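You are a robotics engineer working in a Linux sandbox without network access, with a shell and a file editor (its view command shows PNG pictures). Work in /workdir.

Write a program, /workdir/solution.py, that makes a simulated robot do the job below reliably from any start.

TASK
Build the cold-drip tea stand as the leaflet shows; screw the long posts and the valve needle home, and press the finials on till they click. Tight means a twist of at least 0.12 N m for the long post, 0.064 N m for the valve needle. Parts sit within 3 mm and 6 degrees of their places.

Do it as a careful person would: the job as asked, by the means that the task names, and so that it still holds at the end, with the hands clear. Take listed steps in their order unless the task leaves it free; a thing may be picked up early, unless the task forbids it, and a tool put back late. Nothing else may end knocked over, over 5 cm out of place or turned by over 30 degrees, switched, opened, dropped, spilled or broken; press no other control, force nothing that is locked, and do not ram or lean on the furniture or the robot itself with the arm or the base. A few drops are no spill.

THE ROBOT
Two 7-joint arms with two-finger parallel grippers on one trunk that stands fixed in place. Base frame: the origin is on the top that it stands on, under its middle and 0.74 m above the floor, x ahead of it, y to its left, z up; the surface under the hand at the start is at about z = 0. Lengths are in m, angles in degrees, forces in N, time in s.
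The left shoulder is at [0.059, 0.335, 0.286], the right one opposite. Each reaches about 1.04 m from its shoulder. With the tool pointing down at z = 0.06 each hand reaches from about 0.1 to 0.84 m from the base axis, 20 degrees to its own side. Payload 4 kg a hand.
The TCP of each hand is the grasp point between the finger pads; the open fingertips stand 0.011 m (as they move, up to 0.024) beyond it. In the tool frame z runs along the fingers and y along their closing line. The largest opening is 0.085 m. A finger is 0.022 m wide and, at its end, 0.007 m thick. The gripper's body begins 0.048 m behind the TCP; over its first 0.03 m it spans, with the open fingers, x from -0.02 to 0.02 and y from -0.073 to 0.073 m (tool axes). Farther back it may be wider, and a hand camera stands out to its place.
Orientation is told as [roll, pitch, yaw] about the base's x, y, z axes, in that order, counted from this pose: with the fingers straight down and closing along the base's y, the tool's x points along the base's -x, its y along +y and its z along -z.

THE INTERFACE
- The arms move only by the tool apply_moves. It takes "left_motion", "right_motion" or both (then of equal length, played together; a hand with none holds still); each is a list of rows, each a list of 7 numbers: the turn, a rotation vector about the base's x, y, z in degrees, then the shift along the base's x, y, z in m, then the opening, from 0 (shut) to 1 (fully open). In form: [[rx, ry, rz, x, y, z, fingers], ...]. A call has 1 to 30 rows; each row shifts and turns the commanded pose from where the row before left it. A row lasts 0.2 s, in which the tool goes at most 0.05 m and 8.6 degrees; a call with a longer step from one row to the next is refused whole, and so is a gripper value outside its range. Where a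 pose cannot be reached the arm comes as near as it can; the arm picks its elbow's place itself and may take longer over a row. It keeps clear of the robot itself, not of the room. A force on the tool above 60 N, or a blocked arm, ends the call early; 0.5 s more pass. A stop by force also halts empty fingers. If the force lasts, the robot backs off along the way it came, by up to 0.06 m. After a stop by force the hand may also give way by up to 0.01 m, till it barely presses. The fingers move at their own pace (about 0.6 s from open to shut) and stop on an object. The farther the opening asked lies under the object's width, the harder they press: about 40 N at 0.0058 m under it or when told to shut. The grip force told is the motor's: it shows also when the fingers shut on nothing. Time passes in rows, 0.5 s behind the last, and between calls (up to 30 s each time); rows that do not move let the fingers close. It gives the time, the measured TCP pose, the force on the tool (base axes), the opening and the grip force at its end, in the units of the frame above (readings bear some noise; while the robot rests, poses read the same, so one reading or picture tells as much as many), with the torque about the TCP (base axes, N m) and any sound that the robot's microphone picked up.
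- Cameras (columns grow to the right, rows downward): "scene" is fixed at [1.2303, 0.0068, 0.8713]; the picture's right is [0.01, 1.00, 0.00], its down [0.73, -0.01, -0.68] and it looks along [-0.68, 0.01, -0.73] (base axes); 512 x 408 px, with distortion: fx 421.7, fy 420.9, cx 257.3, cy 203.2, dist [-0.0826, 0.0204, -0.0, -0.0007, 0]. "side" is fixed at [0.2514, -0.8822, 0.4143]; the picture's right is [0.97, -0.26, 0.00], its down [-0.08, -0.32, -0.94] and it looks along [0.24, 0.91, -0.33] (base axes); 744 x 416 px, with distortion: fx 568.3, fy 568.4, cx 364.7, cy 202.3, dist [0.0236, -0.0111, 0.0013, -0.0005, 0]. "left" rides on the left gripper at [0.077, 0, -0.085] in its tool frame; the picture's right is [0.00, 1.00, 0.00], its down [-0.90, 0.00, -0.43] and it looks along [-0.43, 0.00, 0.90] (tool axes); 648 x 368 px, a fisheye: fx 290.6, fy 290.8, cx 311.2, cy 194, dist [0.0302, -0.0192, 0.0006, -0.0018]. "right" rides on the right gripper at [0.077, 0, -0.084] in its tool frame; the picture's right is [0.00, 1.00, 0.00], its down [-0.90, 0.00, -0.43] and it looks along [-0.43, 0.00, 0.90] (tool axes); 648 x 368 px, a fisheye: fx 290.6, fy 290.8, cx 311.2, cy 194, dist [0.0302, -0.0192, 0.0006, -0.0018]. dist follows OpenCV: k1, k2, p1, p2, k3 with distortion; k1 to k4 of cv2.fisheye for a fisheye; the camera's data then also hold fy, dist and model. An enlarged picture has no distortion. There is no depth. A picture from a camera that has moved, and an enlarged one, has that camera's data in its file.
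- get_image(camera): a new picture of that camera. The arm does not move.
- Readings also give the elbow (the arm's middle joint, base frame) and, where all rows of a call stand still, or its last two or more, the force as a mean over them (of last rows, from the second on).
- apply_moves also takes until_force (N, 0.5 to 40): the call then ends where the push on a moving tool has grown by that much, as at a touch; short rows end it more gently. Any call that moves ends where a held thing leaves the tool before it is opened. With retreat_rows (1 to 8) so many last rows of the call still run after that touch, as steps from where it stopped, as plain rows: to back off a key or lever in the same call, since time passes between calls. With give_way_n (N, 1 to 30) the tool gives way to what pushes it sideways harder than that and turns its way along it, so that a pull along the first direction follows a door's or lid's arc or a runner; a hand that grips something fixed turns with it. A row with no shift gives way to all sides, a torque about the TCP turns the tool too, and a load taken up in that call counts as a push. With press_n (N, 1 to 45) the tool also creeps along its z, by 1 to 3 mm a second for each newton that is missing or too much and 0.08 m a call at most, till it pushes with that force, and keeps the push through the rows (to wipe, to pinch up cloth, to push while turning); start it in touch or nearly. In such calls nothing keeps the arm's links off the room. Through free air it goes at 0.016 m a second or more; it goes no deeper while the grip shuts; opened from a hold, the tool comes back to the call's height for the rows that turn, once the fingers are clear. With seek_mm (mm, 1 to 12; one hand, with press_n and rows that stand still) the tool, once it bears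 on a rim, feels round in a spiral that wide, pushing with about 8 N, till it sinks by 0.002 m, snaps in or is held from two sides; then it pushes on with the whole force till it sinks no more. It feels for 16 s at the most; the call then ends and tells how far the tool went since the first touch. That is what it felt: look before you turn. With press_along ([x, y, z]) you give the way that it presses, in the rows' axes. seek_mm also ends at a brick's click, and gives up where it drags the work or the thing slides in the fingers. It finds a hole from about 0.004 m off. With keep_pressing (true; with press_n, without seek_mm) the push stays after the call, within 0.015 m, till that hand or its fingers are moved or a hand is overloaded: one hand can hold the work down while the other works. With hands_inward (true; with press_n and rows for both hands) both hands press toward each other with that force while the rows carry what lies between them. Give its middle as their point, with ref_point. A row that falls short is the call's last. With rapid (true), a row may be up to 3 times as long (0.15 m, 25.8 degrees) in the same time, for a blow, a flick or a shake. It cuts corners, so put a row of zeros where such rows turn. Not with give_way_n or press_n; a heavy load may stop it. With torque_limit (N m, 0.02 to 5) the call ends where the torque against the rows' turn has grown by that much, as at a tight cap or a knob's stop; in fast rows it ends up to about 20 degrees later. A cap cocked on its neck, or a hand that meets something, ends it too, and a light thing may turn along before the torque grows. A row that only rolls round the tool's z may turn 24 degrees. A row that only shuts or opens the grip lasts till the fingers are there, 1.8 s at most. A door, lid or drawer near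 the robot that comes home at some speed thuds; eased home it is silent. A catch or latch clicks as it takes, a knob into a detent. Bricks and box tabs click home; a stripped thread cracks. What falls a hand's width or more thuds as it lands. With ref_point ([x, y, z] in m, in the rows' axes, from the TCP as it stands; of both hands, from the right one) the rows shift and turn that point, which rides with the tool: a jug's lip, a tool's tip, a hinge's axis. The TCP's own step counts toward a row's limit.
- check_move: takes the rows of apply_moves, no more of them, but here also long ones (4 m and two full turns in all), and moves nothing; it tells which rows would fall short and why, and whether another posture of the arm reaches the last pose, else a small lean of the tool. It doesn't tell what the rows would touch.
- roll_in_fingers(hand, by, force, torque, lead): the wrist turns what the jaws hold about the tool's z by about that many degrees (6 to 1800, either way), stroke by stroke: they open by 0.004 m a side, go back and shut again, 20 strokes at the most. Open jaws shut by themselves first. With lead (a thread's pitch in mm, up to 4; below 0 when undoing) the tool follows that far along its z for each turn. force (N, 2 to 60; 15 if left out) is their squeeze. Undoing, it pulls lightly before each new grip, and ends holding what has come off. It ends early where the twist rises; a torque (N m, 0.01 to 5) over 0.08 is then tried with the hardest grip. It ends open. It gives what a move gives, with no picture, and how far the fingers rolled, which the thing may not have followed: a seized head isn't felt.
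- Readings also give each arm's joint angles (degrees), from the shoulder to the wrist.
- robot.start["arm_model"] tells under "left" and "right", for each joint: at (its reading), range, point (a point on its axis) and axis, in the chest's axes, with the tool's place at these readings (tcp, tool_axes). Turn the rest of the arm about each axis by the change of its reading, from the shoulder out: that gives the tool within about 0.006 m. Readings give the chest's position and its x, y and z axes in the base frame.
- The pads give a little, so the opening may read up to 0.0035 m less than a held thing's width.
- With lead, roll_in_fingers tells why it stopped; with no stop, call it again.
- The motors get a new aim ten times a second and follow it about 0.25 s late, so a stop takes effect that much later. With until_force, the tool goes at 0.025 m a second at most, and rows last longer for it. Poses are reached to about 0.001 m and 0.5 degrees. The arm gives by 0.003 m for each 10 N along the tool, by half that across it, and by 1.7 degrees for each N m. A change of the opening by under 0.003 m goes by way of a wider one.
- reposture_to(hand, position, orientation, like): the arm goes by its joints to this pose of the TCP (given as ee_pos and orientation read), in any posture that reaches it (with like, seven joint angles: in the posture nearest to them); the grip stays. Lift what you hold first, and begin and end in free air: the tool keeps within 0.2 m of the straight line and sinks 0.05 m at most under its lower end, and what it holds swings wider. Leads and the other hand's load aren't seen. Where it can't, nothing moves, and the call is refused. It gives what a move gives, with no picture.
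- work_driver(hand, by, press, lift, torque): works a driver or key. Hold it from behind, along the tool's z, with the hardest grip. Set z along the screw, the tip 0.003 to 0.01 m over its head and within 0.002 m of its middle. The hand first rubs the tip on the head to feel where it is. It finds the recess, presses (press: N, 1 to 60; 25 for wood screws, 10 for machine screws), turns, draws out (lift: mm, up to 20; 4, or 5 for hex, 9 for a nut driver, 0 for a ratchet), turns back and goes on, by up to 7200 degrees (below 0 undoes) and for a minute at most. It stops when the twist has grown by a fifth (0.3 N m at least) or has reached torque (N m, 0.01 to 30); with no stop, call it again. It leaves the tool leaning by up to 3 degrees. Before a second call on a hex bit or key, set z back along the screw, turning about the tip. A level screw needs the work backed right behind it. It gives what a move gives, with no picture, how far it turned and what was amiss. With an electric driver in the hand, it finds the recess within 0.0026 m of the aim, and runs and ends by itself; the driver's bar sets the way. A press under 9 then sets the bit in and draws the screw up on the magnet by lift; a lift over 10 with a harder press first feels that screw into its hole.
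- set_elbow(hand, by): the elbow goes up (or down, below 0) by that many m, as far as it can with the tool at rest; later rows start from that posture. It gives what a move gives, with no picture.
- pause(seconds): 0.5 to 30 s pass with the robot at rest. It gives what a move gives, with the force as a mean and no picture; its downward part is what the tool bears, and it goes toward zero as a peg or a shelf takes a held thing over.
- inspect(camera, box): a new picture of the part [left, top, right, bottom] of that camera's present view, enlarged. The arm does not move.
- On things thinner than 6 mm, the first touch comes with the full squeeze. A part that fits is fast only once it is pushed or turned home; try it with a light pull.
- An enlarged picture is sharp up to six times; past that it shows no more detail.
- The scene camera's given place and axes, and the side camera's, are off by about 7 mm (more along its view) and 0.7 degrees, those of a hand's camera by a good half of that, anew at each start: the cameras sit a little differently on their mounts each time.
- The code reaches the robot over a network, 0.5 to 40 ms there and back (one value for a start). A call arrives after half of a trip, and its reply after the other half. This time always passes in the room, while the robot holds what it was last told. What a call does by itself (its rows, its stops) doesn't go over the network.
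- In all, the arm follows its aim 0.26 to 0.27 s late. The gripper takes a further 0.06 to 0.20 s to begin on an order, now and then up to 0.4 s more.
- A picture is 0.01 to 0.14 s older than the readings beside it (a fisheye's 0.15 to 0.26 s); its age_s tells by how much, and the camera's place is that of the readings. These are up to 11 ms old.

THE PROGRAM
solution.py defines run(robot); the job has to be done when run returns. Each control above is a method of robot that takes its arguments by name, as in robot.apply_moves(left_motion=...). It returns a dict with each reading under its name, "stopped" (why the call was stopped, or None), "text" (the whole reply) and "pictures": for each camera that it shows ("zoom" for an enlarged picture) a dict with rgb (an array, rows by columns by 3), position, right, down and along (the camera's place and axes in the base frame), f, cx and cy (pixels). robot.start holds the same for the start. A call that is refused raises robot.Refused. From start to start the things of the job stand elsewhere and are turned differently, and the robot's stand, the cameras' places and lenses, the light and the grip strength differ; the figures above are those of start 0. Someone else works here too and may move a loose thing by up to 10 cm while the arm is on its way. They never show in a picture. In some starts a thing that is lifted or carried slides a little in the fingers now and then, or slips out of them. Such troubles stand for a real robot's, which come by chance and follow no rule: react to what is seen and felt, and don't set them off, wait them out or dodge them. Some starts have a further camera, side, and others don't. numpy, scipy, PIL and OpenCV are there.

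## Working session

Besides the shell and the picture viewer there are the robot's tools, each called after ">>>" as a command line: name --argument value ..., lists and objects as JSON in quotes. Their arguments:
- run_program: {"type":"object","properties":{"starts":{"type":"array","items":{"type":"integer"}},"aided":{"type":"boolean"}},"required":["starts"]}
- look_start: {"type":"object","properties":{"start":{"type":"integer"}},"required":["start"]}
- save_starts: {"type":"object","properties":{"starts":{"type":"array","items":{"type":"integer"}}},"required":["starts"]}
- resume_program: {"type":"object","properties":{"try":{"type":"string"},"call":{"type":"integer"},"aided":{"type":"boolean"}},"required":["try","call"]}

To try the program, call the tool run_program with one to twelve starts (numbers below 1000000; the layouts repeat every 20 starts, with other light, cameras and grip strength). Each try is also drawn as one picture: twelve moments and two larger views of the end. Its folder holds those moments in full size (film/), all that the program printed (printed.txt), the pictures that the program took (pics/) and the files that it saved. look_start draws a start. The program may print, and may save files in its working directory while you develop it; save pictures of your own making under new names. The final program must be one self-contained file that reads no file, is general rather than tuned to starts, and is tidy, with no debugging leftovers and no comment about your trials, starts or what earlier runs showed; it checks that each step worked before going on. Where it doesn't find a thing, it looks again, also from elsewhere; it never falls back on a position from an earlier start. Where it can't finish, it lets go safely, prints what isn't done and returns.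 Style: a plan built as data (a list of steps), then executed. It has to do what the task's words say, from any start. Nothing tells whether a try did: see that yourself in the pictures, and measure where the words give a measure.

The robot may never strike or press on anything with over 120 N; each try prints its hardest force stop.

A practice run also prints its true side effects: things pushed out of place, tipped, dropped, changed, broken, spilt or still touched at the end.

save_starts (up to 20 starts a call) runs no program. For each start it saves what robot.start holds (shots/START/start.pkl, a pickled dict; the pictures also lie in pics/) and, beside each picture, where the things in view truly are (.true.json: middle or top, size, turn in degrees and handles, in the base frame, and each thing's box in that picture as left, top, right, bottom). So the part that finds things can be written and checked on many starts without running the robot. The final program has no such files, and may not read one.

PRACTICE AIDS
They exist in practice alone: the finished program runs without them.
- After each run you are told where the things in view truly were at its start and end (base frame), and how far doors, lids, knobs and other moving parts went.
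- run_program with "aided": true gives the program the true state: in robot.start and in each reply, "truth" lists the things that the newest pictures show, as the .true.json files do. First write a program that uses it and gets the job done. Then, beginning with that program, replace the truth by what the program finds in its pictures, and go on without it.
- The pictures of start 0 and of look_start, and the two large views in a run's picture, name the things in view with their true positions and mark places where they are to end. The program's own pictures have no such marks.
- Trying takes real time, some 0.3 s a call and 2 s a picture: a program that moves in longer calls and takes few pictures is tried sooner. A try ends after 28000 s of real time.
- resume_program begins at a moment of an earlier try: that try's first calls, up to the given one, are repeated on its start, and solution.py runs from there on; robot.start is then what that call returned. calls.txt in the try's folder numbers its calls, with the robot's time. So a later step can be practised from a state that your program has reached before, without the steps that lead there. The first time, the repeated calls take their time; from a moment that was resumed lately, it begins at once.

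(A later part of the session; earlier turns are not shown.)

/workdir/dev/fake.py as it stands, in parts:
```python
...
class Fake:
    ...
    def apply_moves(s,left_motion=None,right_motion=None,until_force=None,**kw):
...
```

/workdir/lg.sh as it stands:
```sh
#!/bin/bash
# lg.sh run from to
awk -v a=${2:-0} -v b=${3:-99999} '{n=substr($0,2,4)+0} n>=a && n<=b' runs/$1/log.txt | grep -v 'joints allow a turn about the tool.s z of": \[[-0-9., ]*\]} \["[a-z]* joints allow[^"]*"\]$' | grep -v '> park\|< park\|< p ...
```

View /workdir/pics/sv.png

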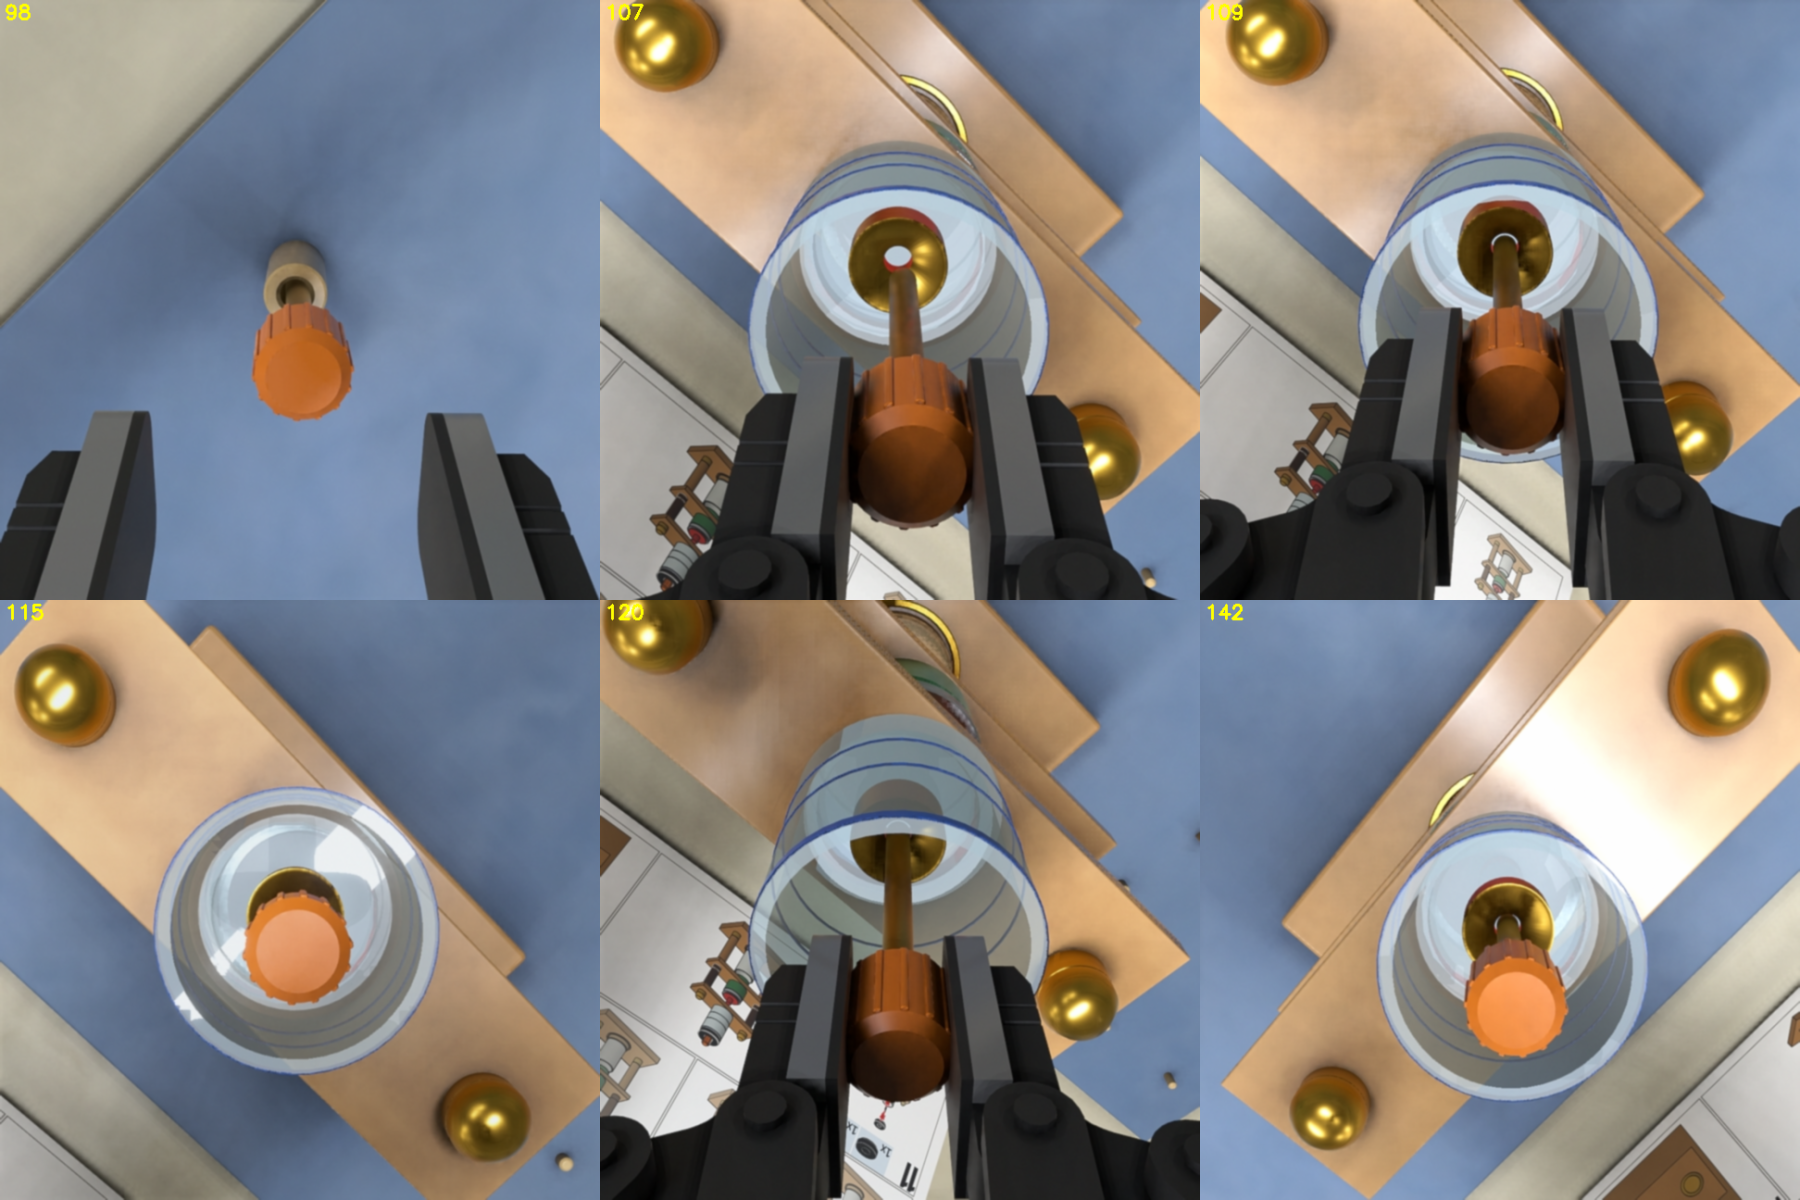

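```bash
cd /workdir && ls runs/015_start0; head -5 runs/015_start0/calls.txt | cut -c1-200; grep -n "" runs/015_start0/calls.txt | sed -n '335,345p;425,440p' | cut -c1-200; wc -l runs/015_start0/calls.txt; W=200 ./lg.sh 015_start0 88 104
```

```text
calls.txt
ck12_17.pkl
ck13_47.pkl
ck14_78.pkl
ck15_95.pkl
ck16_142.pkl
ck17_161.pkl
film
film.png
log.txt
pics
printed.txt
solution.py
texts.txt
views.pkl
1 1.0 s apply_moves
2 2.3 s apply_moves
3 2.4 s check_move
4 8.2 s apply_moves
5 8.2 s check_move
335:335 750.2 s check_move
336:336 751.2 s apply_moves
337:337 751.2 s inspect
338:338 751.6 s check_move
339:339 754.1 s apply_moves
340:340 754.2 s inspect
341:341 757.6 s apply_moves
342:342 759.5 s apply_moves
343:343 761.9 s apply_moves
344:344 762.1 s check_move
345:345 765.9 s apply_moves
425:425 892.7 s apply_moves
426:426 894.4 s apply_moves
427:427 896.9 s apply_moves
428:428 898.1 s apply_moves
429:429 900.2 s apply_moves
430:430 900.3 s check_move
431:431 901.2 s apply_moves
432:432 901.3 s inspect
433:433 902.6 s check_move
434:434 906.5 s apply_moves
435:435 906.5 s inspect
436:436 909.9 s apply_moves
437:437 911.3 s apply_moves
438:438 913.6 s apply_moves
439:439 913.8 s check_move
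440:440 918.1 s apply_moves
500 runs/015_start0/calls.txt
[ 88 892.7] apply L n8 d[33.2 19.9 -1.4] {'until_force': 4.0} -> [484.7 53.7 312.5] [ 0.7 0. -150.4] w55.5 g39 F[-0.8 -0.1 -0.8] Tz-0.02 
[ 89 894.4] apply L n6 d[ -1. -1.7 -27.2] {'until_force': 4.0} -> [484.7 51. 286. ] [ 0.9 0.4 -150.5] w55.5 g40 F[ 0.1 -0.2 -0.1] Tz-0.01 
[ 90 896.9] apply L n10 d[ -0.5 0.5 -18.4] {'until_force': 4.0} -> [484.3 51.6 273.2] [ 0.9 0.4 -150.5] w55.5 g40 F[-0.4 0.7 0.8] Tz-0.03 STOP  10 (left hand)
[ 90 896.9] < insert = (483.7,51.4,207.0 h-150.5)
[ 91 898.1] apply L n2 d[0. 0. 0.] -> [483.1 51.5 273.2] [ 0.9 0.4 -150.5] w67.6 g0 F[-0.5 -0.2 0.3] Tz0.00 
[ 92 900.2] apply L n8 d[ 0. 0. 62.] -> [483.5 50.8 335.3] [ 0.9 0.4 -150.5] w67.6 g0 F[ 1. -1. 0.2] Tz0.01 
[ 94 901.2] apply L n2 d[-34.8 -19.7 0. ] -> [447.9 31. 335.1] [ 0.8 0.4 -150.3] w67.6 g0 F[-0.3 0.2 0.4] Tz-0.01 
[ 95 901.2] look left [484. 51. 244.] r110 dist181 f445
[ 95 901.2] fit measure_stand q0.55 d [-0.3 0.1 0. ] rot [ 0. 0. -0.]
[ 95 901.2] fit measure_stand q0.55 d [-0.3 0.1 0. ] rot [ 0. 0. -0.]
[ 95 901.2] fit measure_seat q0.68 d [0. 0. 0.] rot [-0. 0. -0.]
[ 95 901.2] < measure_seat view95 tank@0,197 [[.,(483.7,51.4,207.0 h-150.5)]] = (483.5,51.5,207.0 h44.1)
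[ 95 901.2] fit check_fit q0.87 d [ 0. -1.2 0.9] rot [ 0.1 0.5 -0. ]
[ 95 901.2] < check_fit left tank@0,197 tank(483.7,51.4,207.0 h-150.5)s0.67 = True
[ 95 901.2] truth water tank [ 1.5 -0.7 0.5] yaw -145.0 tilt 0 z [0.207, 0.282]
[ 95 901.2] < carry_out = True cpu1.8
[ 95 901.2] > carry_out needle@0,208
[ 95 901.2] > fetch needle@0,208
[ 95 901.2] < choose_grasp [needle(772.3,225.9,10.1 z=(-0.030,-0.025,0.999) h-0.0)s0.66] [0] list24 0.082 = None
[ 95 901.2] < choose_grasp [needle(772.3,225.9,10.1 z=(-0.030,-0.025,0.999) h-0.0)s0.66] list15 list24 0.082 = [left,needle(772.3,225.9,10.1 z=(-0.030,-0.025,0.999) h-0.0)s0.66,Grasp(t10 o36 held(-15.
[ 95 901.2] > pick left needle(772.3,225.9,10.1 z=(-0.030,-0.025,0.999) h-0.0)s0.66 Grasp(t10 o36 held(-15.7,0.0,94.4 z=(0.174,0.000,-0.985) h180.0))
[ 97 906.5] apply L n16 d[ 319. 191.6 -164.6] -> [769.2 225.1 170.4] [ -1.5 11.7 -179.9] w35.6 g0 F[ 0. -0.4 -0.2] Tz-0.02 
[ 98 906.5] look left [771. 225. 55.] r66 dist224 f1066
[ 98 906.5] fit confirm q0.88 d [-0.4 0.4 -0. ] rot [0.2 0.6 0. ]
[ 98 906.5] < confirm left needle(772.3,225.9,10.1 z=(-0.030,-0.025,0.999) h-0.0)s0.66 = True
[ 99 909.9] apply L n13 d[ -1.1 -1.6 -64.7] {'until_force': 4.0} -> [767. 222.8 106.6] [ -1.6 11.1 179.8] w35.6 g0 F[-0.7 -0.6 -0.7] Tz0.02 
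[ 100 911.3] apply L n2 d[0. 0. 0.] -> [767. 222.7 106.8] [ -1.6 11.2 179.8] w17.7 g40 F[ 0. -1.1 0.2] Tz0.03 
[ 101 913.6] apply L n9 d[ 0. 0. 65.] -> [766.7 222.2 172.2] [ -1.6 11.2 179.7] w17.0 g39 F[ 0. -0.1 1.3] Tz0.00 
[ 103 918.1] apply L n19 d[-326.6 -171.2 226.2] -> [440. 51.4 398.1] [ 0. 10.4 179.3] w17.0 g39 F[-0.5 0.2 0.4] Tz0.00 
[ 104 918.1] look left [483. 52. 306.] r110 dist192 f472
[ 104 918.1] fit measure_load q0.95 d [-1.9 0.5 -0.4] rot [0.4 1.3 0. ]
[ 104 918.1] held (-16.9,-0.7,95.7 z=(0.199,0.009,-0.980) h-179.9)
[ 104 918.1] fit measure_stand q0.56 d [ 0.4 -0.1 0. ] rot [ 0. -0. 0.1]
[ 104 918.1] fit measure_stand q0.56 d [-0.7 -1.1 -0. ] rot [0. 0. 0.1]
[ 104 918.1] fit measure_seat q0.93 d [0.7 0.3 0. ] rot [-0. 0. 0.]
[ 104 918.1] < measure_seat view104 needle@0,208 [[.,(440.7,52.1,300.9 z=(0.018,-0.009,1.000) h179.2)]] = (484.5,50.5,218.0 h44.2)
```

```bash
cd /workdir && cat > dev/e_needle.py <<'E'
import numpy as np
np.set_printoptions(precision=3, suppress=True, linewidth=200)
def run(robot):
    LOG=open("log.txt","w",buffering=1)
    S=dict(r=robot.start)
    def show(tag,r):
        S['r']=r
        print(tag,round(r['clock'],1),(np.array(r['left_ee_pos'])*1000).round(1),r['left_orientation'],'q7',r['left_joint angles'][6],'w',r['left_grip_width'],'F',r['left_force'],'T',r['left_torque'],r.get('heard'),r['stopped'],file=LOG)
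        return r
    def mv(tag,rows,**kw): return show(tag,robot.apply_moves(left_motion=[list(map(float,x)) for x in rows],**kw))
    def tank():
        r=robot.inspect(camera='left',box=[230,120,400,290])
        T=r['truth']; T=T['things'] if isinstance(T,dict) else T
        print('   ',[(t['name'],t['yaw'],t['centre']) for t in T if t['name'] in('water tank','stand plinth')],file=LOG)
    def torque(n=6):
        t=[robot.pause(seconds=.5)['left_torque'][2] for _ in range(n)]
        print('    Tz',np.round(np.mean(t),3),t,file=LOG)
    op=.028/.085
    def back():
        mv('open',[[0,0,0,0,0,0,op]]*2)
        d=S['r']['left_joint angles'][6]
        r=mv('probe',[[0,0,5,0,0,0,op]]*2); sign=np.sign(r['left_joint angles'][6]-d)
        go=140-sign*r['left_joint angles'][6]; n=int(abs(go)/23)+1
        mv('back',[[0,0,go/n,0,0,0,op]]*n)
        mv('shut',[[0,0,0,0,0,0,0]]*2)
    show('start',robot.start); tank(); torque()
    for k in range(10):
        back()
        r=mv('stroke',[[0,0,0,0,0,0,0]]*2+[[0,0,-10,0,0,0,0]]*28,press_n=10,torque_limit=0.09,keep_pressing=True)
        torque(4); tank()
        if r['stopped']: print(r['text'],file=LOG)
        if r['stopped'] and k>1: break
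    for lim in (.09,.12,.15):
        back()
        r=mv('tight %.2f'%lim,[[0,0,0,0,0,0,0]]*5+[[0,0,-3,0,0,0,0]]*25,press_n=10,torque_limit=lim,keep_pressing=True)
        torque(6); tank()
    mv('open',[[0,0,0,0,0,0,op]]*2)
    mv('up',[[0,0,0,0,0,.01,op]]*6); tank()
E
cp dev/e_needle.py solution.py
```

```text
(no output)
```

>>> resume_program --try "015_start0" --call 456 --aided true

```text
start 0: the program ran to its end; ended at 1076 s after 86 calls; force stops 0; side effects: drip tank is still touched; picture: runs/016_start0/film.png
truly, at the start (base frame, m): stand plinth middle [0.484, 0.053, 0.024], turned 45.0 degrees; cork coaster middle [0.803, 0.095, 0.016], turned 104.0 degrees; white beaker middle [0.549, -0.103, 0.042], turned 164.0 degrees; stand shelf middle [0.371, -0.18, 0.025], turned 45.0 degrees; short post middle [0.173, -0.102, 0.054], turned 109.0 degrees; stand shelf middle [0.433, -0.243, 0.025], turned 45.0 degrees; short post middle [0.419, 0.131, 0.054], turned 158.0 degrees; green dripper middle [0.555, 0.209, 0.035], turned 45.0 degrees; leaf strainer middle [0.795, 0.308, 0.023], turned 106.0 degrees; red spreader middle [0.673, 0.055, 0.022], turned -132.0 degrees; water tank middle [0.658, 0.209, 0.048], turned -144.0 degrees; tank lid middle [0.724, 0.386, 0.008], turned 56.0 degrees; long post middle [0.202, -0.131, 0.07], turned 45.0 degrees; brass finial middle [0.132, -0.158, 0.01], turned 173.0 degrees; long post middle [0.251, -0.081, 0.07], turned 45.0 degrees; brass finial middle [0.256, -0.181, 0.02], turned -144.0 degrees
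truly, at the end (base frame, m): stand plinth middle [0.484, 0.052, 0.024], turned 45.0 degrees; cork coaster middle [0.483, 0.052, 0.032], turned 168.0 degrees; white beaker middle [0.483, 0.052, 0.07], turned 118.0 degrees; stand shelf middle [0.484, 0.051, 0.211], turned 45.0 degrees; short post middle [0.537, 0.105, 0.18], turned 108.0 degrees; stand shelf middle [0.484, 0.052, 0.131], turned 45.0 degrees; short post middle [0.43, 0.0, 0.18], turned 158.0 degrees; green dripper middle [0.484, 0.05, 0.137], turned 51.0 degrees; leaf strainer middle [0.484, 0.049, 0.149], turned 95.0 degrees; red spreader middle [0.484, 0.048, 0.177], turned -134.0 degrees; water tank middle [0.485, 0.05, 0.302], turned -125.0 degrees; tank lid middle [0.724, 0.386, 0.008], turned 56.0 degrees; long post middle [0.431, 0.0, 0.086], turned 46.0 degrees; brass finial middle [0.43, 0.0, 0.226], turned 172.0 degrees; long post middle [0.537, 0.105, 0.086], turned 5.0 degrees; brass finial middle [0.537, 0.105, 0.226], turned -145.0 degrees
```

```bash
cd /workdir; cut -c1-260 runs/016_start0/log.txt | grep -v "^right\|^chest\|^left_\|^probe\|^open"
```

```text
start 939.0 [484.   50.6 313.4] [-0.1, 0.1, 178.8] q7 -41.9 w 0.0171 F [1.2, -0.6, 0.1] T [0.04, -0.03, 0.01] None None
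    [('stand plinth', 45.0, [0.484, 0.053, 0.024]), ('water tank', -145.0, [0.484, 0.051, 0.245])]
    Tz 0.01 [0.02, -0.01, 0.01, 0.02, 0.02, 0.0]
back 949.0 [482.6  50.3 314.3] [-0.1, -0.2, -81.9] q7 -113.5 w 0.0279 F [-0.1, 0.6, -0.2] T [0.01, 0.01, -0.01] None None
shut 950.3 [483.5  51.2 313.9] [-0.2, -0.2, -82.4] q7 -112.8 w 0.0176 F [0.7, -0.4, 0.5] T [0.0, -0.05, 0.0] None None
stroke 958.5 [483.5  50.5 312.8] [-0.3, -0.2, -2.1] q7 141.2 w 0.0176 F [-1.1, 0.5, 9.3] T [0.06, 0.14, -0.01] None None
    Tz 0.008 [0.0, 0.0, -0.01, 0.04]
    [('stand plinth', 45.0, [0.484, 0.052, 0.024]), ('water tank', -146.0, [0.485, 0.05, 0.244])]
back 969.7 [483.2  50.4 305.2] [0.0, 0.2, -79.4] q7 -103.2 w 0.028 F [-0.1, 0.2, 0.4] T [0.0, -0.01, 0.02] None None
shut 971.0 [483.2  50.5 305.2] [-0.1, 0.2, -79.5] q7 -103.2 w 0.0173 F [-0.3, 0.5, 0.4] T [-0.04, 0.01, -0.01] None None
stroke 979.3 [483.8  50.9 304.4] [-0.5, -0.1, 0.3] q7 146.6 w 0.0173 F [-0.5, 0.3, 7.6] T [0.07, -0.03, 0.0] None None
    Tz -0.008 [0.02, 0.01, -0.02, -0.04]
    [('stand plinth', 45.0, [0.484, 0.052, 0.024]), ('water tank', -146.0, [0.484, 0.05, 0.244])]
back 990.6 [483.8  51.3 299.8] [0.1, -0.3, -72.7] q7 -112.7 w 0.0282 F [0.5, 1.6, 4.4] T [0.0, 0.01, -0.06] None None
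shut 991.9 [482.7  51.2 297.9] [0.0, -0.2, -72.6] q7 -112.7 w 0.0175 F [0.0, 0.3, 0.5] T [0.02, -0.05, 0.03] None None
stroke 1000.2 [483.6  50.8 296.9] [-0.3, 0.0, 7.2] q7 137.5 w 0.0175 F [0.2, 1.1, 9.2] T [-0.04, 0.2, 0.02] None None
    Tz 0.0 [0.0, 0.0, 0.0, 0.0]
    [('stand plinth', 45.0, [0.484, 0.052, 0.024]), ('water tank', 116.0, [0.483, 0.051, 0.244])]
back 1011.4 [483.3  50.3 291.2] [0.0, -0.2, -74.6] q7 -110.6 w 0.0282 F [0.6, 0.5, 2.7] T [-0.01, 0.07, -0.01] None None
shut 1012.7 [483.2  50.2 291.4] [-0.2, -0.3, -74.4] q7 -110.7 w 0.017 F [0.1, -0.5, 1.6] T [0.0, 0.07, 0.04] None None
stroke 1020.1 [484.1  49.6 290.7] [-0.4, 0.0, 47.8] q7 100.5 w 0.017 F [-1.0, 0.1, 0.7] T [0.01, 0.03, 0.0] None stopped in row 27 (left hand): the torque grew by the amount asked; the commanded pose is now the measured one
    Tz -0.003 [-0.02, -0.03, 0.03, 0.01]
    [('stand plinth', 45.0, [0.484, 0.052, 0.024]), ('water tank', 33.0, [0.484, 0.05, 0.245])]
clock: 1020.1
left joints allow a turn about the tool's z of: [120.0, -320.0]
stopped in row 27 (left hand): the torque grew by the amount asked; the commanded pose is now the measured one
back 1030.7 [484.2  49.1 291. ] [-0.3, -0.1, -71.1] q7 -113.4 w 0.0276 F [-0.2, 0.7, 0.2] T [0.03, 0.02, 0.01] None None
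shut 1032.0 [484.1  49.2 291.3] [-0.3, -0.1, -71.2] q7 -113.5 w 0.0176 F [-0.3, -0.6, 1.8] T [0.01, 0.01, -0.03] None None
tight 0.09 1033.9 [484.2  48.9 291.3] [-0.3, -0.1, -72.6] q7 -112.4 w 0.0176 F [-0.1, -0.7, 0.5] T [0.02, 0.0, -0.02] None stopped in row 7 (left hand): the torque grew by the amount asked; the commanded pose is now the measured one
    Tz 0.005 [-0.05, 0.01, 0.02, 0.06, -0.01, 0.0]
    [('stand plinth', 45.0, [0.484, 0.052, 0.024]), ('water tank', -84.0, [0.484, 0.049, 0.245])]
back 1043.1 [484.2  48.9 291.5] [-0.1, -0.3, -43.8] q7 -135.0 w 0.0276 F [-0.1, -0.1, 2.2] T [0.0, -0.05, -0.03] None None
shut 1044.7 [484.1  48.8 291.5] [-0.1, -0.2, -43.9] q7 -135.1 w 0.0172 F [-0.4, 0.6, 0.4] T [0.0, 0.0, 0.0] None None
tight 0.12 1047.0 [484.6  49.4 291.5] [-0.1, -0.4, -50.8] q7 -128.9 w 0.0172 F [-1.6, -0.3, 1.1] T [0.0, 0.02, -0.01] None stopped in row 8 (left hand): the torque grew by the amount asked; the commanded pose is now the measured one
    Tz 0.005 [0.01, -0.01, 0.03, 0.04, -0.05, 0.01]
    [('stand plinth', 45.0, [0.484, 0.052, 0.024]), ('water tank', -62.0, [0.484, 0.05, 0.245])]
back 1056.1 [484.3  49.1 291.8] [-0.1, -0.3, -39.2] q7 -139.5 w 0.0272 F [-0.1, -0.4, 0.9] T [-0.01, 0.0, 0.0] None None
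shut 1057.7 [484.4  49.1 291.7] [-0.1, -0.4, -39.2] q7 -139.5 w 0.0176 F [-0.6, -0.2, 0.5] T [-0.01, -0.01, 0.0] None None
tight 0.15 1067.0 [485.8  49.9 291.6] [-0.1, -0.5, -113.8] q7 -74.2 w 0.0176 F [-0.7, -0.3, 8.7] T [-0.08, 0.05, 0.05] None None
    Tz 0.002 [0.0, 0.01, 0.0, -0.01, 0.03, -0.02]
    [('stand plinth', 45.0, [0.484, 0.052, 0.024]), ('water tank', -125.0, [0.486, 0.051, 0.244])]
up 1076.2 [484.5  49.3 346.3] [-0.3, -0.3, -113.9] q7 -77.0 w 0.0273 F [-1.2, 0.2, 0.0] T [-0.02, -0.03, 0.0] None None
    [('stand plinth', 45.0, [0.484, 0.052, 0.024]), ('water tank', -125.0, [0.485, 0.05, 0.302])]
```

View /workdir/runs/016_start0/film.png

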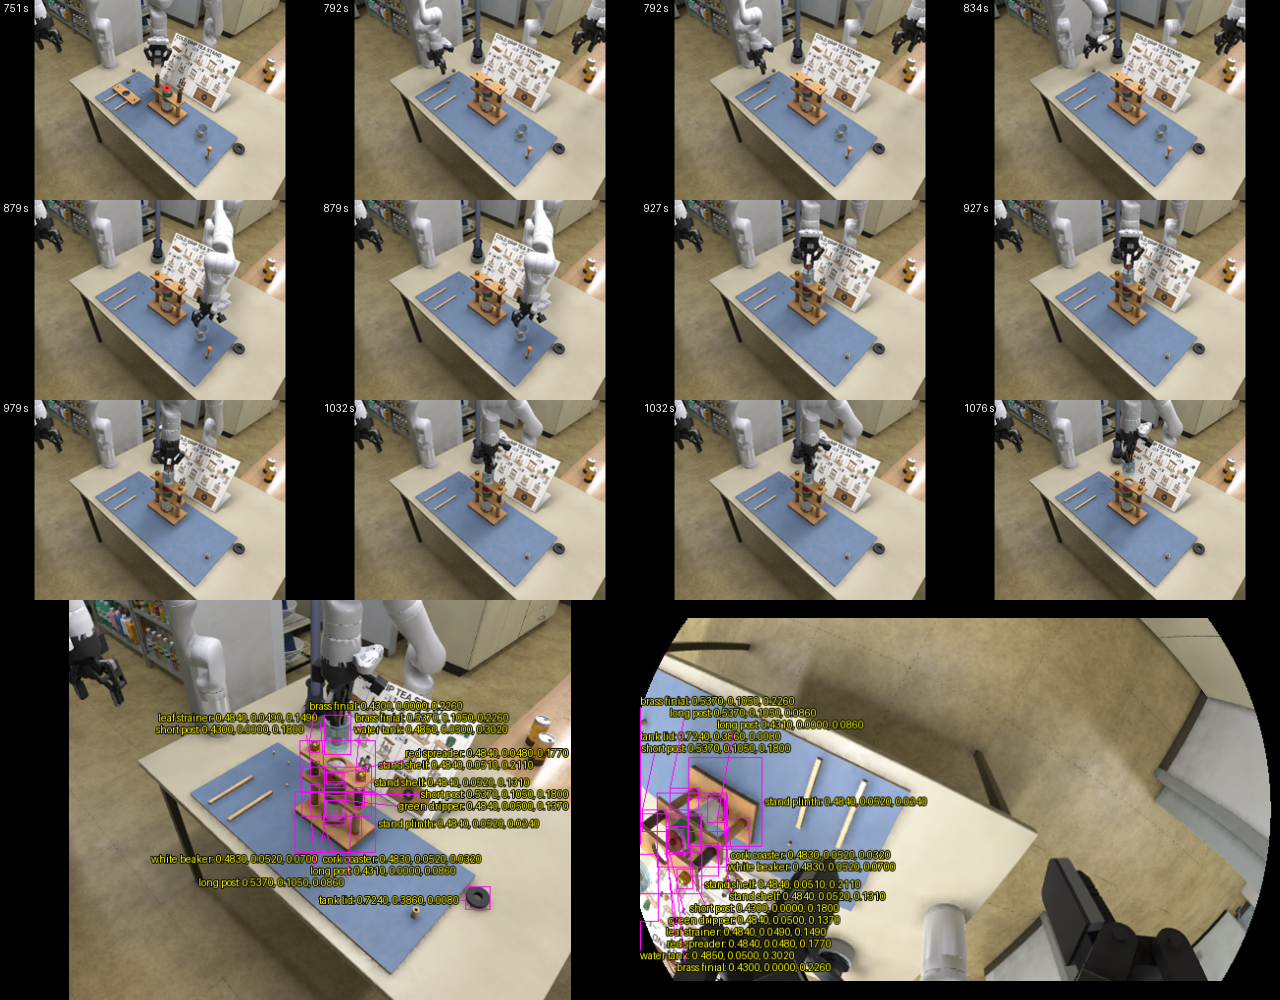

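```bash
cd /workdir && grep -n "left the tool\|TROUBLE\|SAY" runs/01[345]_start0/log.txt | cut -c1-330 | head -50; cat dev/fake.py; cat dev/c2.py; cat dev/t2.py
```

```text
runs/013_start0/log.txt:647:[ 243  615.4]     < pick TROUBLE the fingers did not close on it
runs/013_start0/log.txt:648:[ 243  615.4]   < fetch TROUBLE the fingers did not close on it
runs/013_start0/log.txt:649:[ 243  615.4]   SAY spreader: the fingers did not close on it
runs/013_start0/log.txt:752:[ 284  672.8]   SAY spreader: it does not sit right
runs/013_start0/log.txt:969:[ 353  791.9]   < insert TROUBLE it does not go in
runs/013_start0/log.txt:970:[ 353  791.9]   SAY shelf: it does not go in
runs/013_start0/log.txt:996:[ 362  818.4]   < insert TROUBLE it does not go in
runs/013_start0/log.txt:997:[ 362  818.4]   SAY shelf: it does not go in
runs/013_start0/log.txt:1023:[ 371  845.4]   < insert TROUBLE it does not go in
runs/013_start0/log.txt:1024:[ 371  845.4]   SAY shelf: it does not go in
runs/013_start0/log.txt:1050:[ 380  872.5]   < insert TROUBLE it does not go in
runs/013_start0/log.txt:1051:[ 380  872.5]   SAY shelf: it does not go in
runs/013_start0/log.txt:1077:[ 389  899.7]   < insert TROUBLE it does not go in
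runs/013_start0/log.txt:1078:[ 389  899.7]   SAY shelf: it does not go in
runs/013_start0/log.txt:1080:[ 389  899.7] SAY Not done: shelf, finial, finial, tank, needle, lid
runs/013_start0/log.txt:1083:[ 389  899.7]     < carry TROUBLE there is no way to its place
runs/013_start0/log.txt:1084:[ 389  899.7]   < set_down TROUBLE there is no way to its place
runs/013_start0/log.txt:1085:[ 389  899.7]   SAY there is no way to its place
runs/014_start0/log.txt:90:[  45  824.5]   SAY finial: the left arm did not get through (it fell short)
runs/014_start0/log.txt:124:[  60  846.3]   SAY finial: the left arm did not get through (it fell short)
runs/014_start0/log.txt:135:[  66  854.9]       apply L n9 d[ 0.  0. 65.]  -> [537.6 104.4 284.7] [  -0.2    0.  -166.4] w0.0 g32 F[0.6 0.4 1.7] Tz0.00 STOP stopped in row 8 (left hand): the held thing left the tool; the commanded pose is now the measured one
runs/014_start0/log.txt:136:[  66  854.9]     < pick TROUBLE it slipped out of the fingers
runs/014_start0/log.txt:137:[  66  854.9]   < fetch TROUBLE it slipped out of the fingers
runs/014_start0/log.txt:138:[  66  854.9]   SAY finial: it slipped out of the fingers
runs/014_start0/log.txt:411:[ 245 1228.3]         apply R n9 d[ 0.  0. 65.]  -> [328.2 -53.3 102.9] [ -0.2   0.3 -90.2] w0.0 g32 F[0.1 0.3 0. ] Tz-0.01 STOP stopped in row 9 (right hand): the held thing left the tool; the commanded pose is now the measured one
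runs/014_start0/log.txt:412:[ 245 1228.3]       < pick TROUBLE it slipped out of the fingers
runs/014_start0/log.txt:413:[ 245 1228.3]     < reposition TROUBLE it slipped out of the fingers
runs/014_start0/log.txt:414:[ 245 1228.3]   < fetch TROUBLE it slipped out of the fingers
runs/014_start0/log.txt:415:[ 245 1228.3]   SAY finial: it slipped out of the fingers
runs/014_start0/log.txt:497:[ 320 1356.6]   < insert TROUBLE it does not go in
runs/014_start0/log.txt:498:[ 320 1356.6]   SAY finial: it does not go in
runs/014_start0/log.txt:500:[ 320 1356.6] SAY Not done: finial, finial, tank, needle, lid
runs/015_start0/log.txt:345:[ 161 1225.6] SAY The stand is built.
# the planner against a kinematic stand-in for the robot
exec(open('/workdir/dev/lib.py').read())
import time
SC=pickle.load(open('/workdir/dev/scenes.pkl','rb'))
class Fake:
    Refused=RuntimeError
    def __init__(s,i):
        s.start=pickle.load(open(f'/workdir/shots/{i}/start.pkl','rb'))
        s.K={h:Kinematics(s.start,h) for h in HANDS}; s.q={h:np.radians(s.start[h+'_joint angles']) for h in HANDS}
        s.cmd={h:s.K[h].forward(s.q[h])[0] for h in HANDS}; s.w={h:.085 for h in HANDS}; s.part=0; s.t=0; s.n=0; s.rep=0
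        s.start.update(s.reply()); s.floor=None
    def reply(s,stopped=None):
        r=dict(stopped=stopped,text='',clock=s.t); s.n+=1
        for h in HANDS:
            T=s.K[h].forward(s.q[h])[0]
            r.update({h+'_ee_pos':T[:3,3],h+'_orientation':Rotation.from_matrix((T@DOWN)[:3,:3]).as_euler('xyz',degrees=True),h+'_joint angles':np.degrees(s.q[h]),h+'_grip_width':s.w[h],h+'_force':[0,0,0],h+'_torque':[0,0,0],h+'_gripper_force':0})
        return r
    def apply_moves(s,left_motion=None,right_motion=None,until_force=None,**kw):
        h='left' if left_motion else 'right'; rows=left_motion or right_motion; assert len(rows)<=30
        for r in rows:
            assert np.linalg.norm(r[3:6])<=.05 and np.linalg.norm(r[:3])<=8.6,r
            nxt=nudged(s.cmd[h],np.r_[r[3:6],np.radians(r[:3])])
            if until_force and 0<-r[5]<0.0021 and r is rows[-2 if len(rows)>1 else -1] and s.w[h]<r[6]*.085+1 and r[6]==0: return s.reply('touch')
            s.cmd[h]=nxt; s.t+=max(.2,np.linalg.norm(r[3:6])/.025 if until_force else 0)
            for _ in range(3): s.q[h]=np.clip(s.q[h]+s.K[h].step(s.q[h],s.cmd[h])[0],*np.radians(s.start["arm_model"][h]["range"]).T)
            s.w[h]=max(r[6]*.085,s.part if r[6]==0 else 0)
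        s.t+=.5
        return s.reply()
    def check_move(s,**kw): return dict(text='ok')
    def roll_in_fingers(s,hand,**kw):
        s.t+=110; s.w[hand]+=.01; r=s.reply('the twist at the wrist rose to the torque asked for'); r['fingers rolled']=1400; return r
    def reposture_to(s,hand,position,orientation,like):
        s.q[hand]=np.radians(like); s.cmd[hand]=s.K[hand].forward(s.q[hand])[0]; s.t+=4; s.rep+=1; return s.reply()
def look(s,point,radius): s.robot.pics=getattr(s.robot,'pics',0)+1; return 'view'
Arm.look=look
class Dry(Builder):
    def __init__(s,robot,i,spin=None):
        super().__init__(robot); s.robot=robot; s.i=i; s.log=[]; s.spin=spin
    def get_bearings(s):
        for arm in s.arms: arm.travel(glide(arm.aim, moved(arm.aim, UP * max(0.37 - arm.aim[2, 3], 0))))
        n=len(s.overview(0)); d=SC[s.i]
        T=Table.__new__(Table); T.__dict__.update(d['table']); T.things=[Thing("table", np.eye(4), margin=0.0), Thing("mat", T.mat, Shape(Solid(rod(1, -20, MAT_TOP / MM), ("mat",), core=T.half / MM)), margin=0.0)]
        s.table=T; s.leaflet=Thing('leaflet',d['leaflet'],margin=6*MM)
        P=[p for k,p in d['parts'] if k=='plinth'][0]; c=[]
        for arm in s.arms:
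            first = heading(arm.home @ DOWN)
            c.append(sum(bool(s.view(arm, P[:3, 3], 0.14, reach, first + spin)) for reach, spin in ((0.4, -90), (0.29, 0), (0.31, 90))))
        s.log.append(f'views {n} {c}')
        s.loose=[Thing(k,p) for k,p in d['parts']]
        for t in s.loose:
            if t.name=='needle': s.fixtures.append(Thing("holder", standing(t.pose[:3, 3])))
            if s.spin is not None and 80<t.tilt<100 or s.spin is not None and t.tilt==76: t.pose=tipped(t.shape,t.pose,'z',s.spin)
    def confirm(s,arm,part): arm.look(0,0); s.robot.part=GRIPS[part.name][0]*MM; return True
    def study(s,arm,part):
        first = heading(arm.aim @ DOWN)
        n=sum(bool(s.view(arm, part.middle, part.shape.reach + 0.04, 0.2, first + spin)) for spin in (0, 70, 140))
        if n<3: s.log.append(f'(study {n})')
        part.studied=True; return True
    def measure_load(s,arm,view): return arm.tool@arm.held
    def measure_seat(s,view,step,screens): return s.built[0].pose@step.seat
    def check_fit(s,arm,*a): arm.look(0,0); return True
    def take_stock(s,*a): pass
    def pick(s,arm,part,grasp):
        c=min(s.room(arm,without=part).clearance(column(grasp.tool,STANDOFF),tool_cloud(grasp.opening)),default=.02)
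        r=super().pick(arm,part,grasp)
        s.log.append(f"{part.name[:5]}:{arm.hand[0].upper()}{grasp.tilt or ''}"+('' if grasp.opening-GRIPS[part.name][0]*MM>.012 or grasp.opening==WIDEST else 'n')+('' if r else '?'))
        if VERB: print(part.name,arm.hand,grasp.tilt,'held',(grasp.held[:3,3]*1000).round(1),'clear',round(c*1000,1),np.degrees(arm.joints).round())
        return r
    def set_down(s,arm,targets):
        super().set_down(arm,targets); s.log.append('(down)')
VERB=os.environ.get('V')
if __name__=='__main__':
  for a in sys.argv[1:]:
    i=int(a); t=time.time(); R=Fake(i); b=Dry(R,i,float(os.environ['SPIN']) if 'SPIN' in os.environ else None)
    for step in PLAN:
        if not b.carry_out(step): b.log.append('FAILED '+step.part); break
    b.finish(); print(i,*b.log,f'| robot {R.t:.0f}s calls {R.n} pics {R.pics} rep {R.rep} cpu {time.time()-t:.0f}s',flush=True)
exec(open('/workdir/dev/lib.py').read())
run='013_start0'; V=run_views(run)
def errs(hand,cam):
    out=[];ys=[]
    for n,d in V.items():
        if d['hand']!=hand or n<72: continue
        v=load_view(run,d); v.camera=cam
        if d['load']:
            sh=SHAPES[d['load']]; fr=pose(d['tool'][:3,:3],apply(d['tool']@d['held'],UP*np.mean(GRIPS[d['load']][1:3])*MM))
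            p,q=fit_pose(sh,[v],d['tool']@d['held'],[1.5,1,2,1,3,.7],fr)
            if d['load']!='shelf': ys.append(apply(inverse(d['tool'])@p,UP*np.mean(GRIPS[d['load']][1:3])*MM)[1]*1000)
        elif n in (73,95,115,128,141,169,186,205,222,239,270,304,322,341):
            ax=v.pose[:3,2]; k,p=min([(k,p) for k,p in d['things'] if k in GRIPS],key=lambda t:angle(apply(t[1],SHAPES[t[0]].middle)-v.eye,ax))
            p=best_shift(SHAPES[k],[v],p,np.eye(3),.006); p,q=fit_pose(SHAPES[k],[v],p,[2,2,.3,0,0,2],spreads=(2,1.5,1,.6,.4)); m=apply(p,SHAPES[k].middle)
            T=d['truth']; e=min([np.array(t['centre'])-m for t in T],key=np.linalg.norm)
            out.append((e@d['tool'][:3,:3])[:2]*1000)
    print(hand,'mount t',cam.mount[:3,3]*1000,'r',turn_between(np.eye(4),cam.mount)); print('  held y',np.round(ys,1)); print('  err tool',np.round(out,1).tolist())
P0=standing([.484,.053,.0085],44.7)
for hand,far,close in (('left',[30,33,36],[101,147,155]),('right',[42,45,48],[79,90,175])):
    for sel in (far,far+close):
        cam=Camera(); cam.mat_colour=V[close[0]]['mat']; vs=[load_view(run,V[n]) for n in sel]
        for v in vs: v.camera=cam
        p,q=calibrate(cam,vs,P0); print(p[:3,3],q); errs(hand,cam)
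exec(open('/workdir/dev/lib.py').read())
import time
ims=[];out={}
for i in range(20):
    cams,V=calibrated(i); V=V[:6]; t=time.time(); L=find_leaflet(V); t=time.time()-t
    c2,V2=views_of(i); L2=find_leaflet(V2[:6])
    foot=lambda L:apply(L.pose,[0,-L.shape.solids[0].core[1],0])
    out[i]=(L.pose,L.shape.solids[0].core)
    P=[t for t in truth(i) if t['kind']=='plinth'][0]
    print(i,foot(L).round(3),round(heading(L.pose)),'H',round(L.shape.solids[0].core[1]*2,3),round(L.score,2),'uncal',np.round((foot(L2)-foot(L))*1000),round(L2.score,2),f'{t:.1f}s')
    v=max(V,key=lambda v:np.mean(v.shows(v.project(apply(L.pose,L.shape.point))))); ims.append(draw(v,[(L.shape,L.pose)]))
grid(ims,5,380,'pics/a.png'); pickle.dump(out,open('dev/leaflets.pkl','wb'))
```

```bash
cd /workdir && W=230 ./lg.sh 014_start0 236 262; ls dev; cat dev/t4.py
```

```text
[ 236 1202.5] look right [329. -55. 20.] r55 dist196 f1094
[ 238 1205.2] apply R n10 d[ 22.6 -39.9 0. ] -> [311.9 -90.9 134.2] [ -0.1 0.2 -115.5] w33.6 g0 F[-0.8 0. 0. ] Tz0.02 
[ 239 1205.2] look right [329. -55. 20.] r55 dist197 f1096
[ 239 1205.2] < study = True cpu1.0
[ 239 1205.2] < choose_grasp [finial(328.6,-54.5,10.0 h-0.0)s0.93] list7 list24 0.022 = None cpu1.3
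[ 239 1205.2] > reposition finial(328.6,-54.5,10.0 h-0.0)s0.93
[ 239 1205.2] < choose_grasp [finial(328.6,-54.5,10.0 h-0.0)s0.93] list15 list144 0.040 = [right,finial(328.6,-54.5,10.0 h-0.0)s0.93,Grasp(t0 o40 held(0.0,0.0,26.7 z=(0.000,0.000,-1.000) h180.0))] cpu12.2
[ 239 1205.2] > pick right finial(328.6,-54.5,10.0 h-0.0)s0.93 Grasp(t0 o40 held(0.0,0.0,26.7 z=(0.000,0.000,-1.000) h180.0))
[ 241 1221.1] apply R n5 d[ 16.6 36.5 -33.3] -> [329.1 -54.9 100.6] [ -0.2 -0.3 -89.7] w39.5 g0 F[0. 0. 0.] Tz0.00 
[ 242 1221.1] look right [329. -55. 20.] r35 dist175 f1527
[ 242 1221.1] fit confirm q1.00 d [ 0.7 -0.5 -0. ] rot [-0. 0. 0.]
[ 242 1221.1] < confirm right finial(328.6,-54.5,10.0 h-0.0)s0.93 = True
[ 242 1221.1] truth brass finial [0.8 0. 0. ] yaw -96.0 tilt 0 z [0.01, 0.03]
[ 243 1224.4] apply R n13 d[ -0.9 0.9 -63.9] {'until_force': 4.0} -> [328. -53.1 36.8] [ -0.2 0.3 -90.2] w39.5 g0 F[0.7 0.2 0. ] Tz0.03 
[ 244 1225.8] apply R n2 d[0. 0. 0.] -> [327.9 -53.3 37.8] [ -0.2 0.3 -90.2] w21.6 g40 F[ 1.1 -0.2 0. ] Tz0.02 
[ 245 1228.3] apply R n9 d[ 0. 0. 65.] -> [328.2 -53.3 102.9] [ -0.2 0.3 -90.2] w0.0 g32 F[0.1 0.3 0. ] Tz-0.01 STOP  9 (right hand): the held thing left the tool; the commanded pose is now the measured one
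[ 245 1228.3] < reposition TROUBLE it slipped out of the fingers
[ 245 1228.3] SAY finial: it slipped out of the fingers
[ 245 1228.3] > fetch finial@75,206
[ 245 1228.3] > take_stock list5
[ 246 1229.7] apply L n2 d[0. 0. 0.] -> [471.5 455.2 391.3] [ 0.2 -0.3 -163.1] w85.1 g0 F[-0.4 -0.3 0.5] Tz-0.01 
[ 248 1233.9] apply R n18 d[ 143.5 -401. 288.7] -> [ 470.7 -453.5 391.1] [ 0.1 0.1 162.8] w0.0 g32 F[ 0.6 -0.5 -0.1] Tz-0.02 
[ 250 1237.3] apply L n12 d[-248.5 -344.2 -37. ] -> [223.2 110.2 354.4] [ -11.2 -10.4 -179.1] w85.1 g0 F[ 0.6 0.2 -0.2] Tz0.00 
[ 251 1237.3] look left [200. 180. 0.] r1000 dist448 f324
[ 253 1239.3] apply L n7 d[196.8 69.7 5.3] -> [419.8 181. 359.2] [ 0.1 -0.3 179.9] w85.1 g0 F[-0.2 0. 0.6] Tz0.01 
[ 254 1239.3] look left [460. 180. 0.] r1000 dist447 f324
[ 256 1241.2] apply L n6 d[170.6 21. -22.3] -> [590.3 201. 336.3] [ 3.7 14.2 -179.8] w85.1 g0 F[ 0.5 0.5 -0.4] Tz-0.01 
[ 257 1241.2] look left [720. 180. 0.] r1000 dist447 f324
[ 258 1242.8] apply R n2 d[0. 0. 0.] -> [ 470.8 -453.1 390.8] [ 0.2 0.1 162.9] w84.9 g0 F[-0.2 -0.2 -0.1] Tz0.03 
[ 260 1245.2] apply L n9 d[-118.9 253.4 54. ] -> [470.8 454.9 392.1] [ 0.4 -0.3 -163.1] w85.1 g0 F[ 1.4 0.4 -0.2] Tz0.01 
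[ 261 1246.9] repos L n1 d[0 0 0] -> [471.8 454.2 391.6] [ 0. 0.1 -163.1] w85.1 g0 F[ 0.1 -0.3 0.7] Tz0.01 
base.py
base2.py
c2.py
cal1.py
cmd.py
e1.py
e2.py
e3.py
e4.py
e_needle.py
fake.py
harness.py
leaflets.pkl
lib.py
meas.py
mkscene.py
mounts.pkl
mounts0.pkl
scenes.pkl
sv.py
t1.py
t2.py
t3.py
t4.py
why.py
why2.py
x1.py
exec(open('/workdir/dev/lib.py').read())
import time
ORDER=['plinth','shelf','shelf','dripper','spreader','needle','coaster','long post','long post','beaker','lid','short post','short post','strainer','tank','finial','finial']
for i in map(int,sys.argv[1:]):
    cams,V=calibrated(i); V=V[:6]; t0=time.time()
    mat=Table(V); L,q=find_leaflet(V)
    S=Search(V,mat,*WORK_AREA); S.claim(LEAFLET_FACE,L@LEAFLET_LEAN); tr=truth(i); line=f'{i}:'; items=[]; sc=[]
    for n in ORDER:
        P,s=S.find(n)
        if P is None: line+=f' [{n} NONE]'; continue
        S.claim(SHAPES[n],P); items.append((SHAPES[n],P)); c=apply(P,SHAPES[n].middle); tilt=angle(P[:3,2],UP); sc.append(int(s*100))
        if n=='needle':
            if tilt>6: line+=f' [needle {np.round(c,3)} T{tilt:.0f}]'
            continue
        t=min((t for t in tr if t['kind']==n),key=lambda t:np.linalg.norm(c-t['centre'])); e=np.linalg.norm(c-t['centre'])*1000
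        if e>4 or abs(tilt-t['tilt'])>6: line+=f" [{n} e{e:.0f} T{tilt:.0f}/{t['tilt']} s{s:.2f}]"
    print(line,'|',*sc,f'{time.time()-t0:.0f}s',flush=True)
    grid([draw(v,items)[:520] for v in V],3,648,f'pics/det{i}.png')
```

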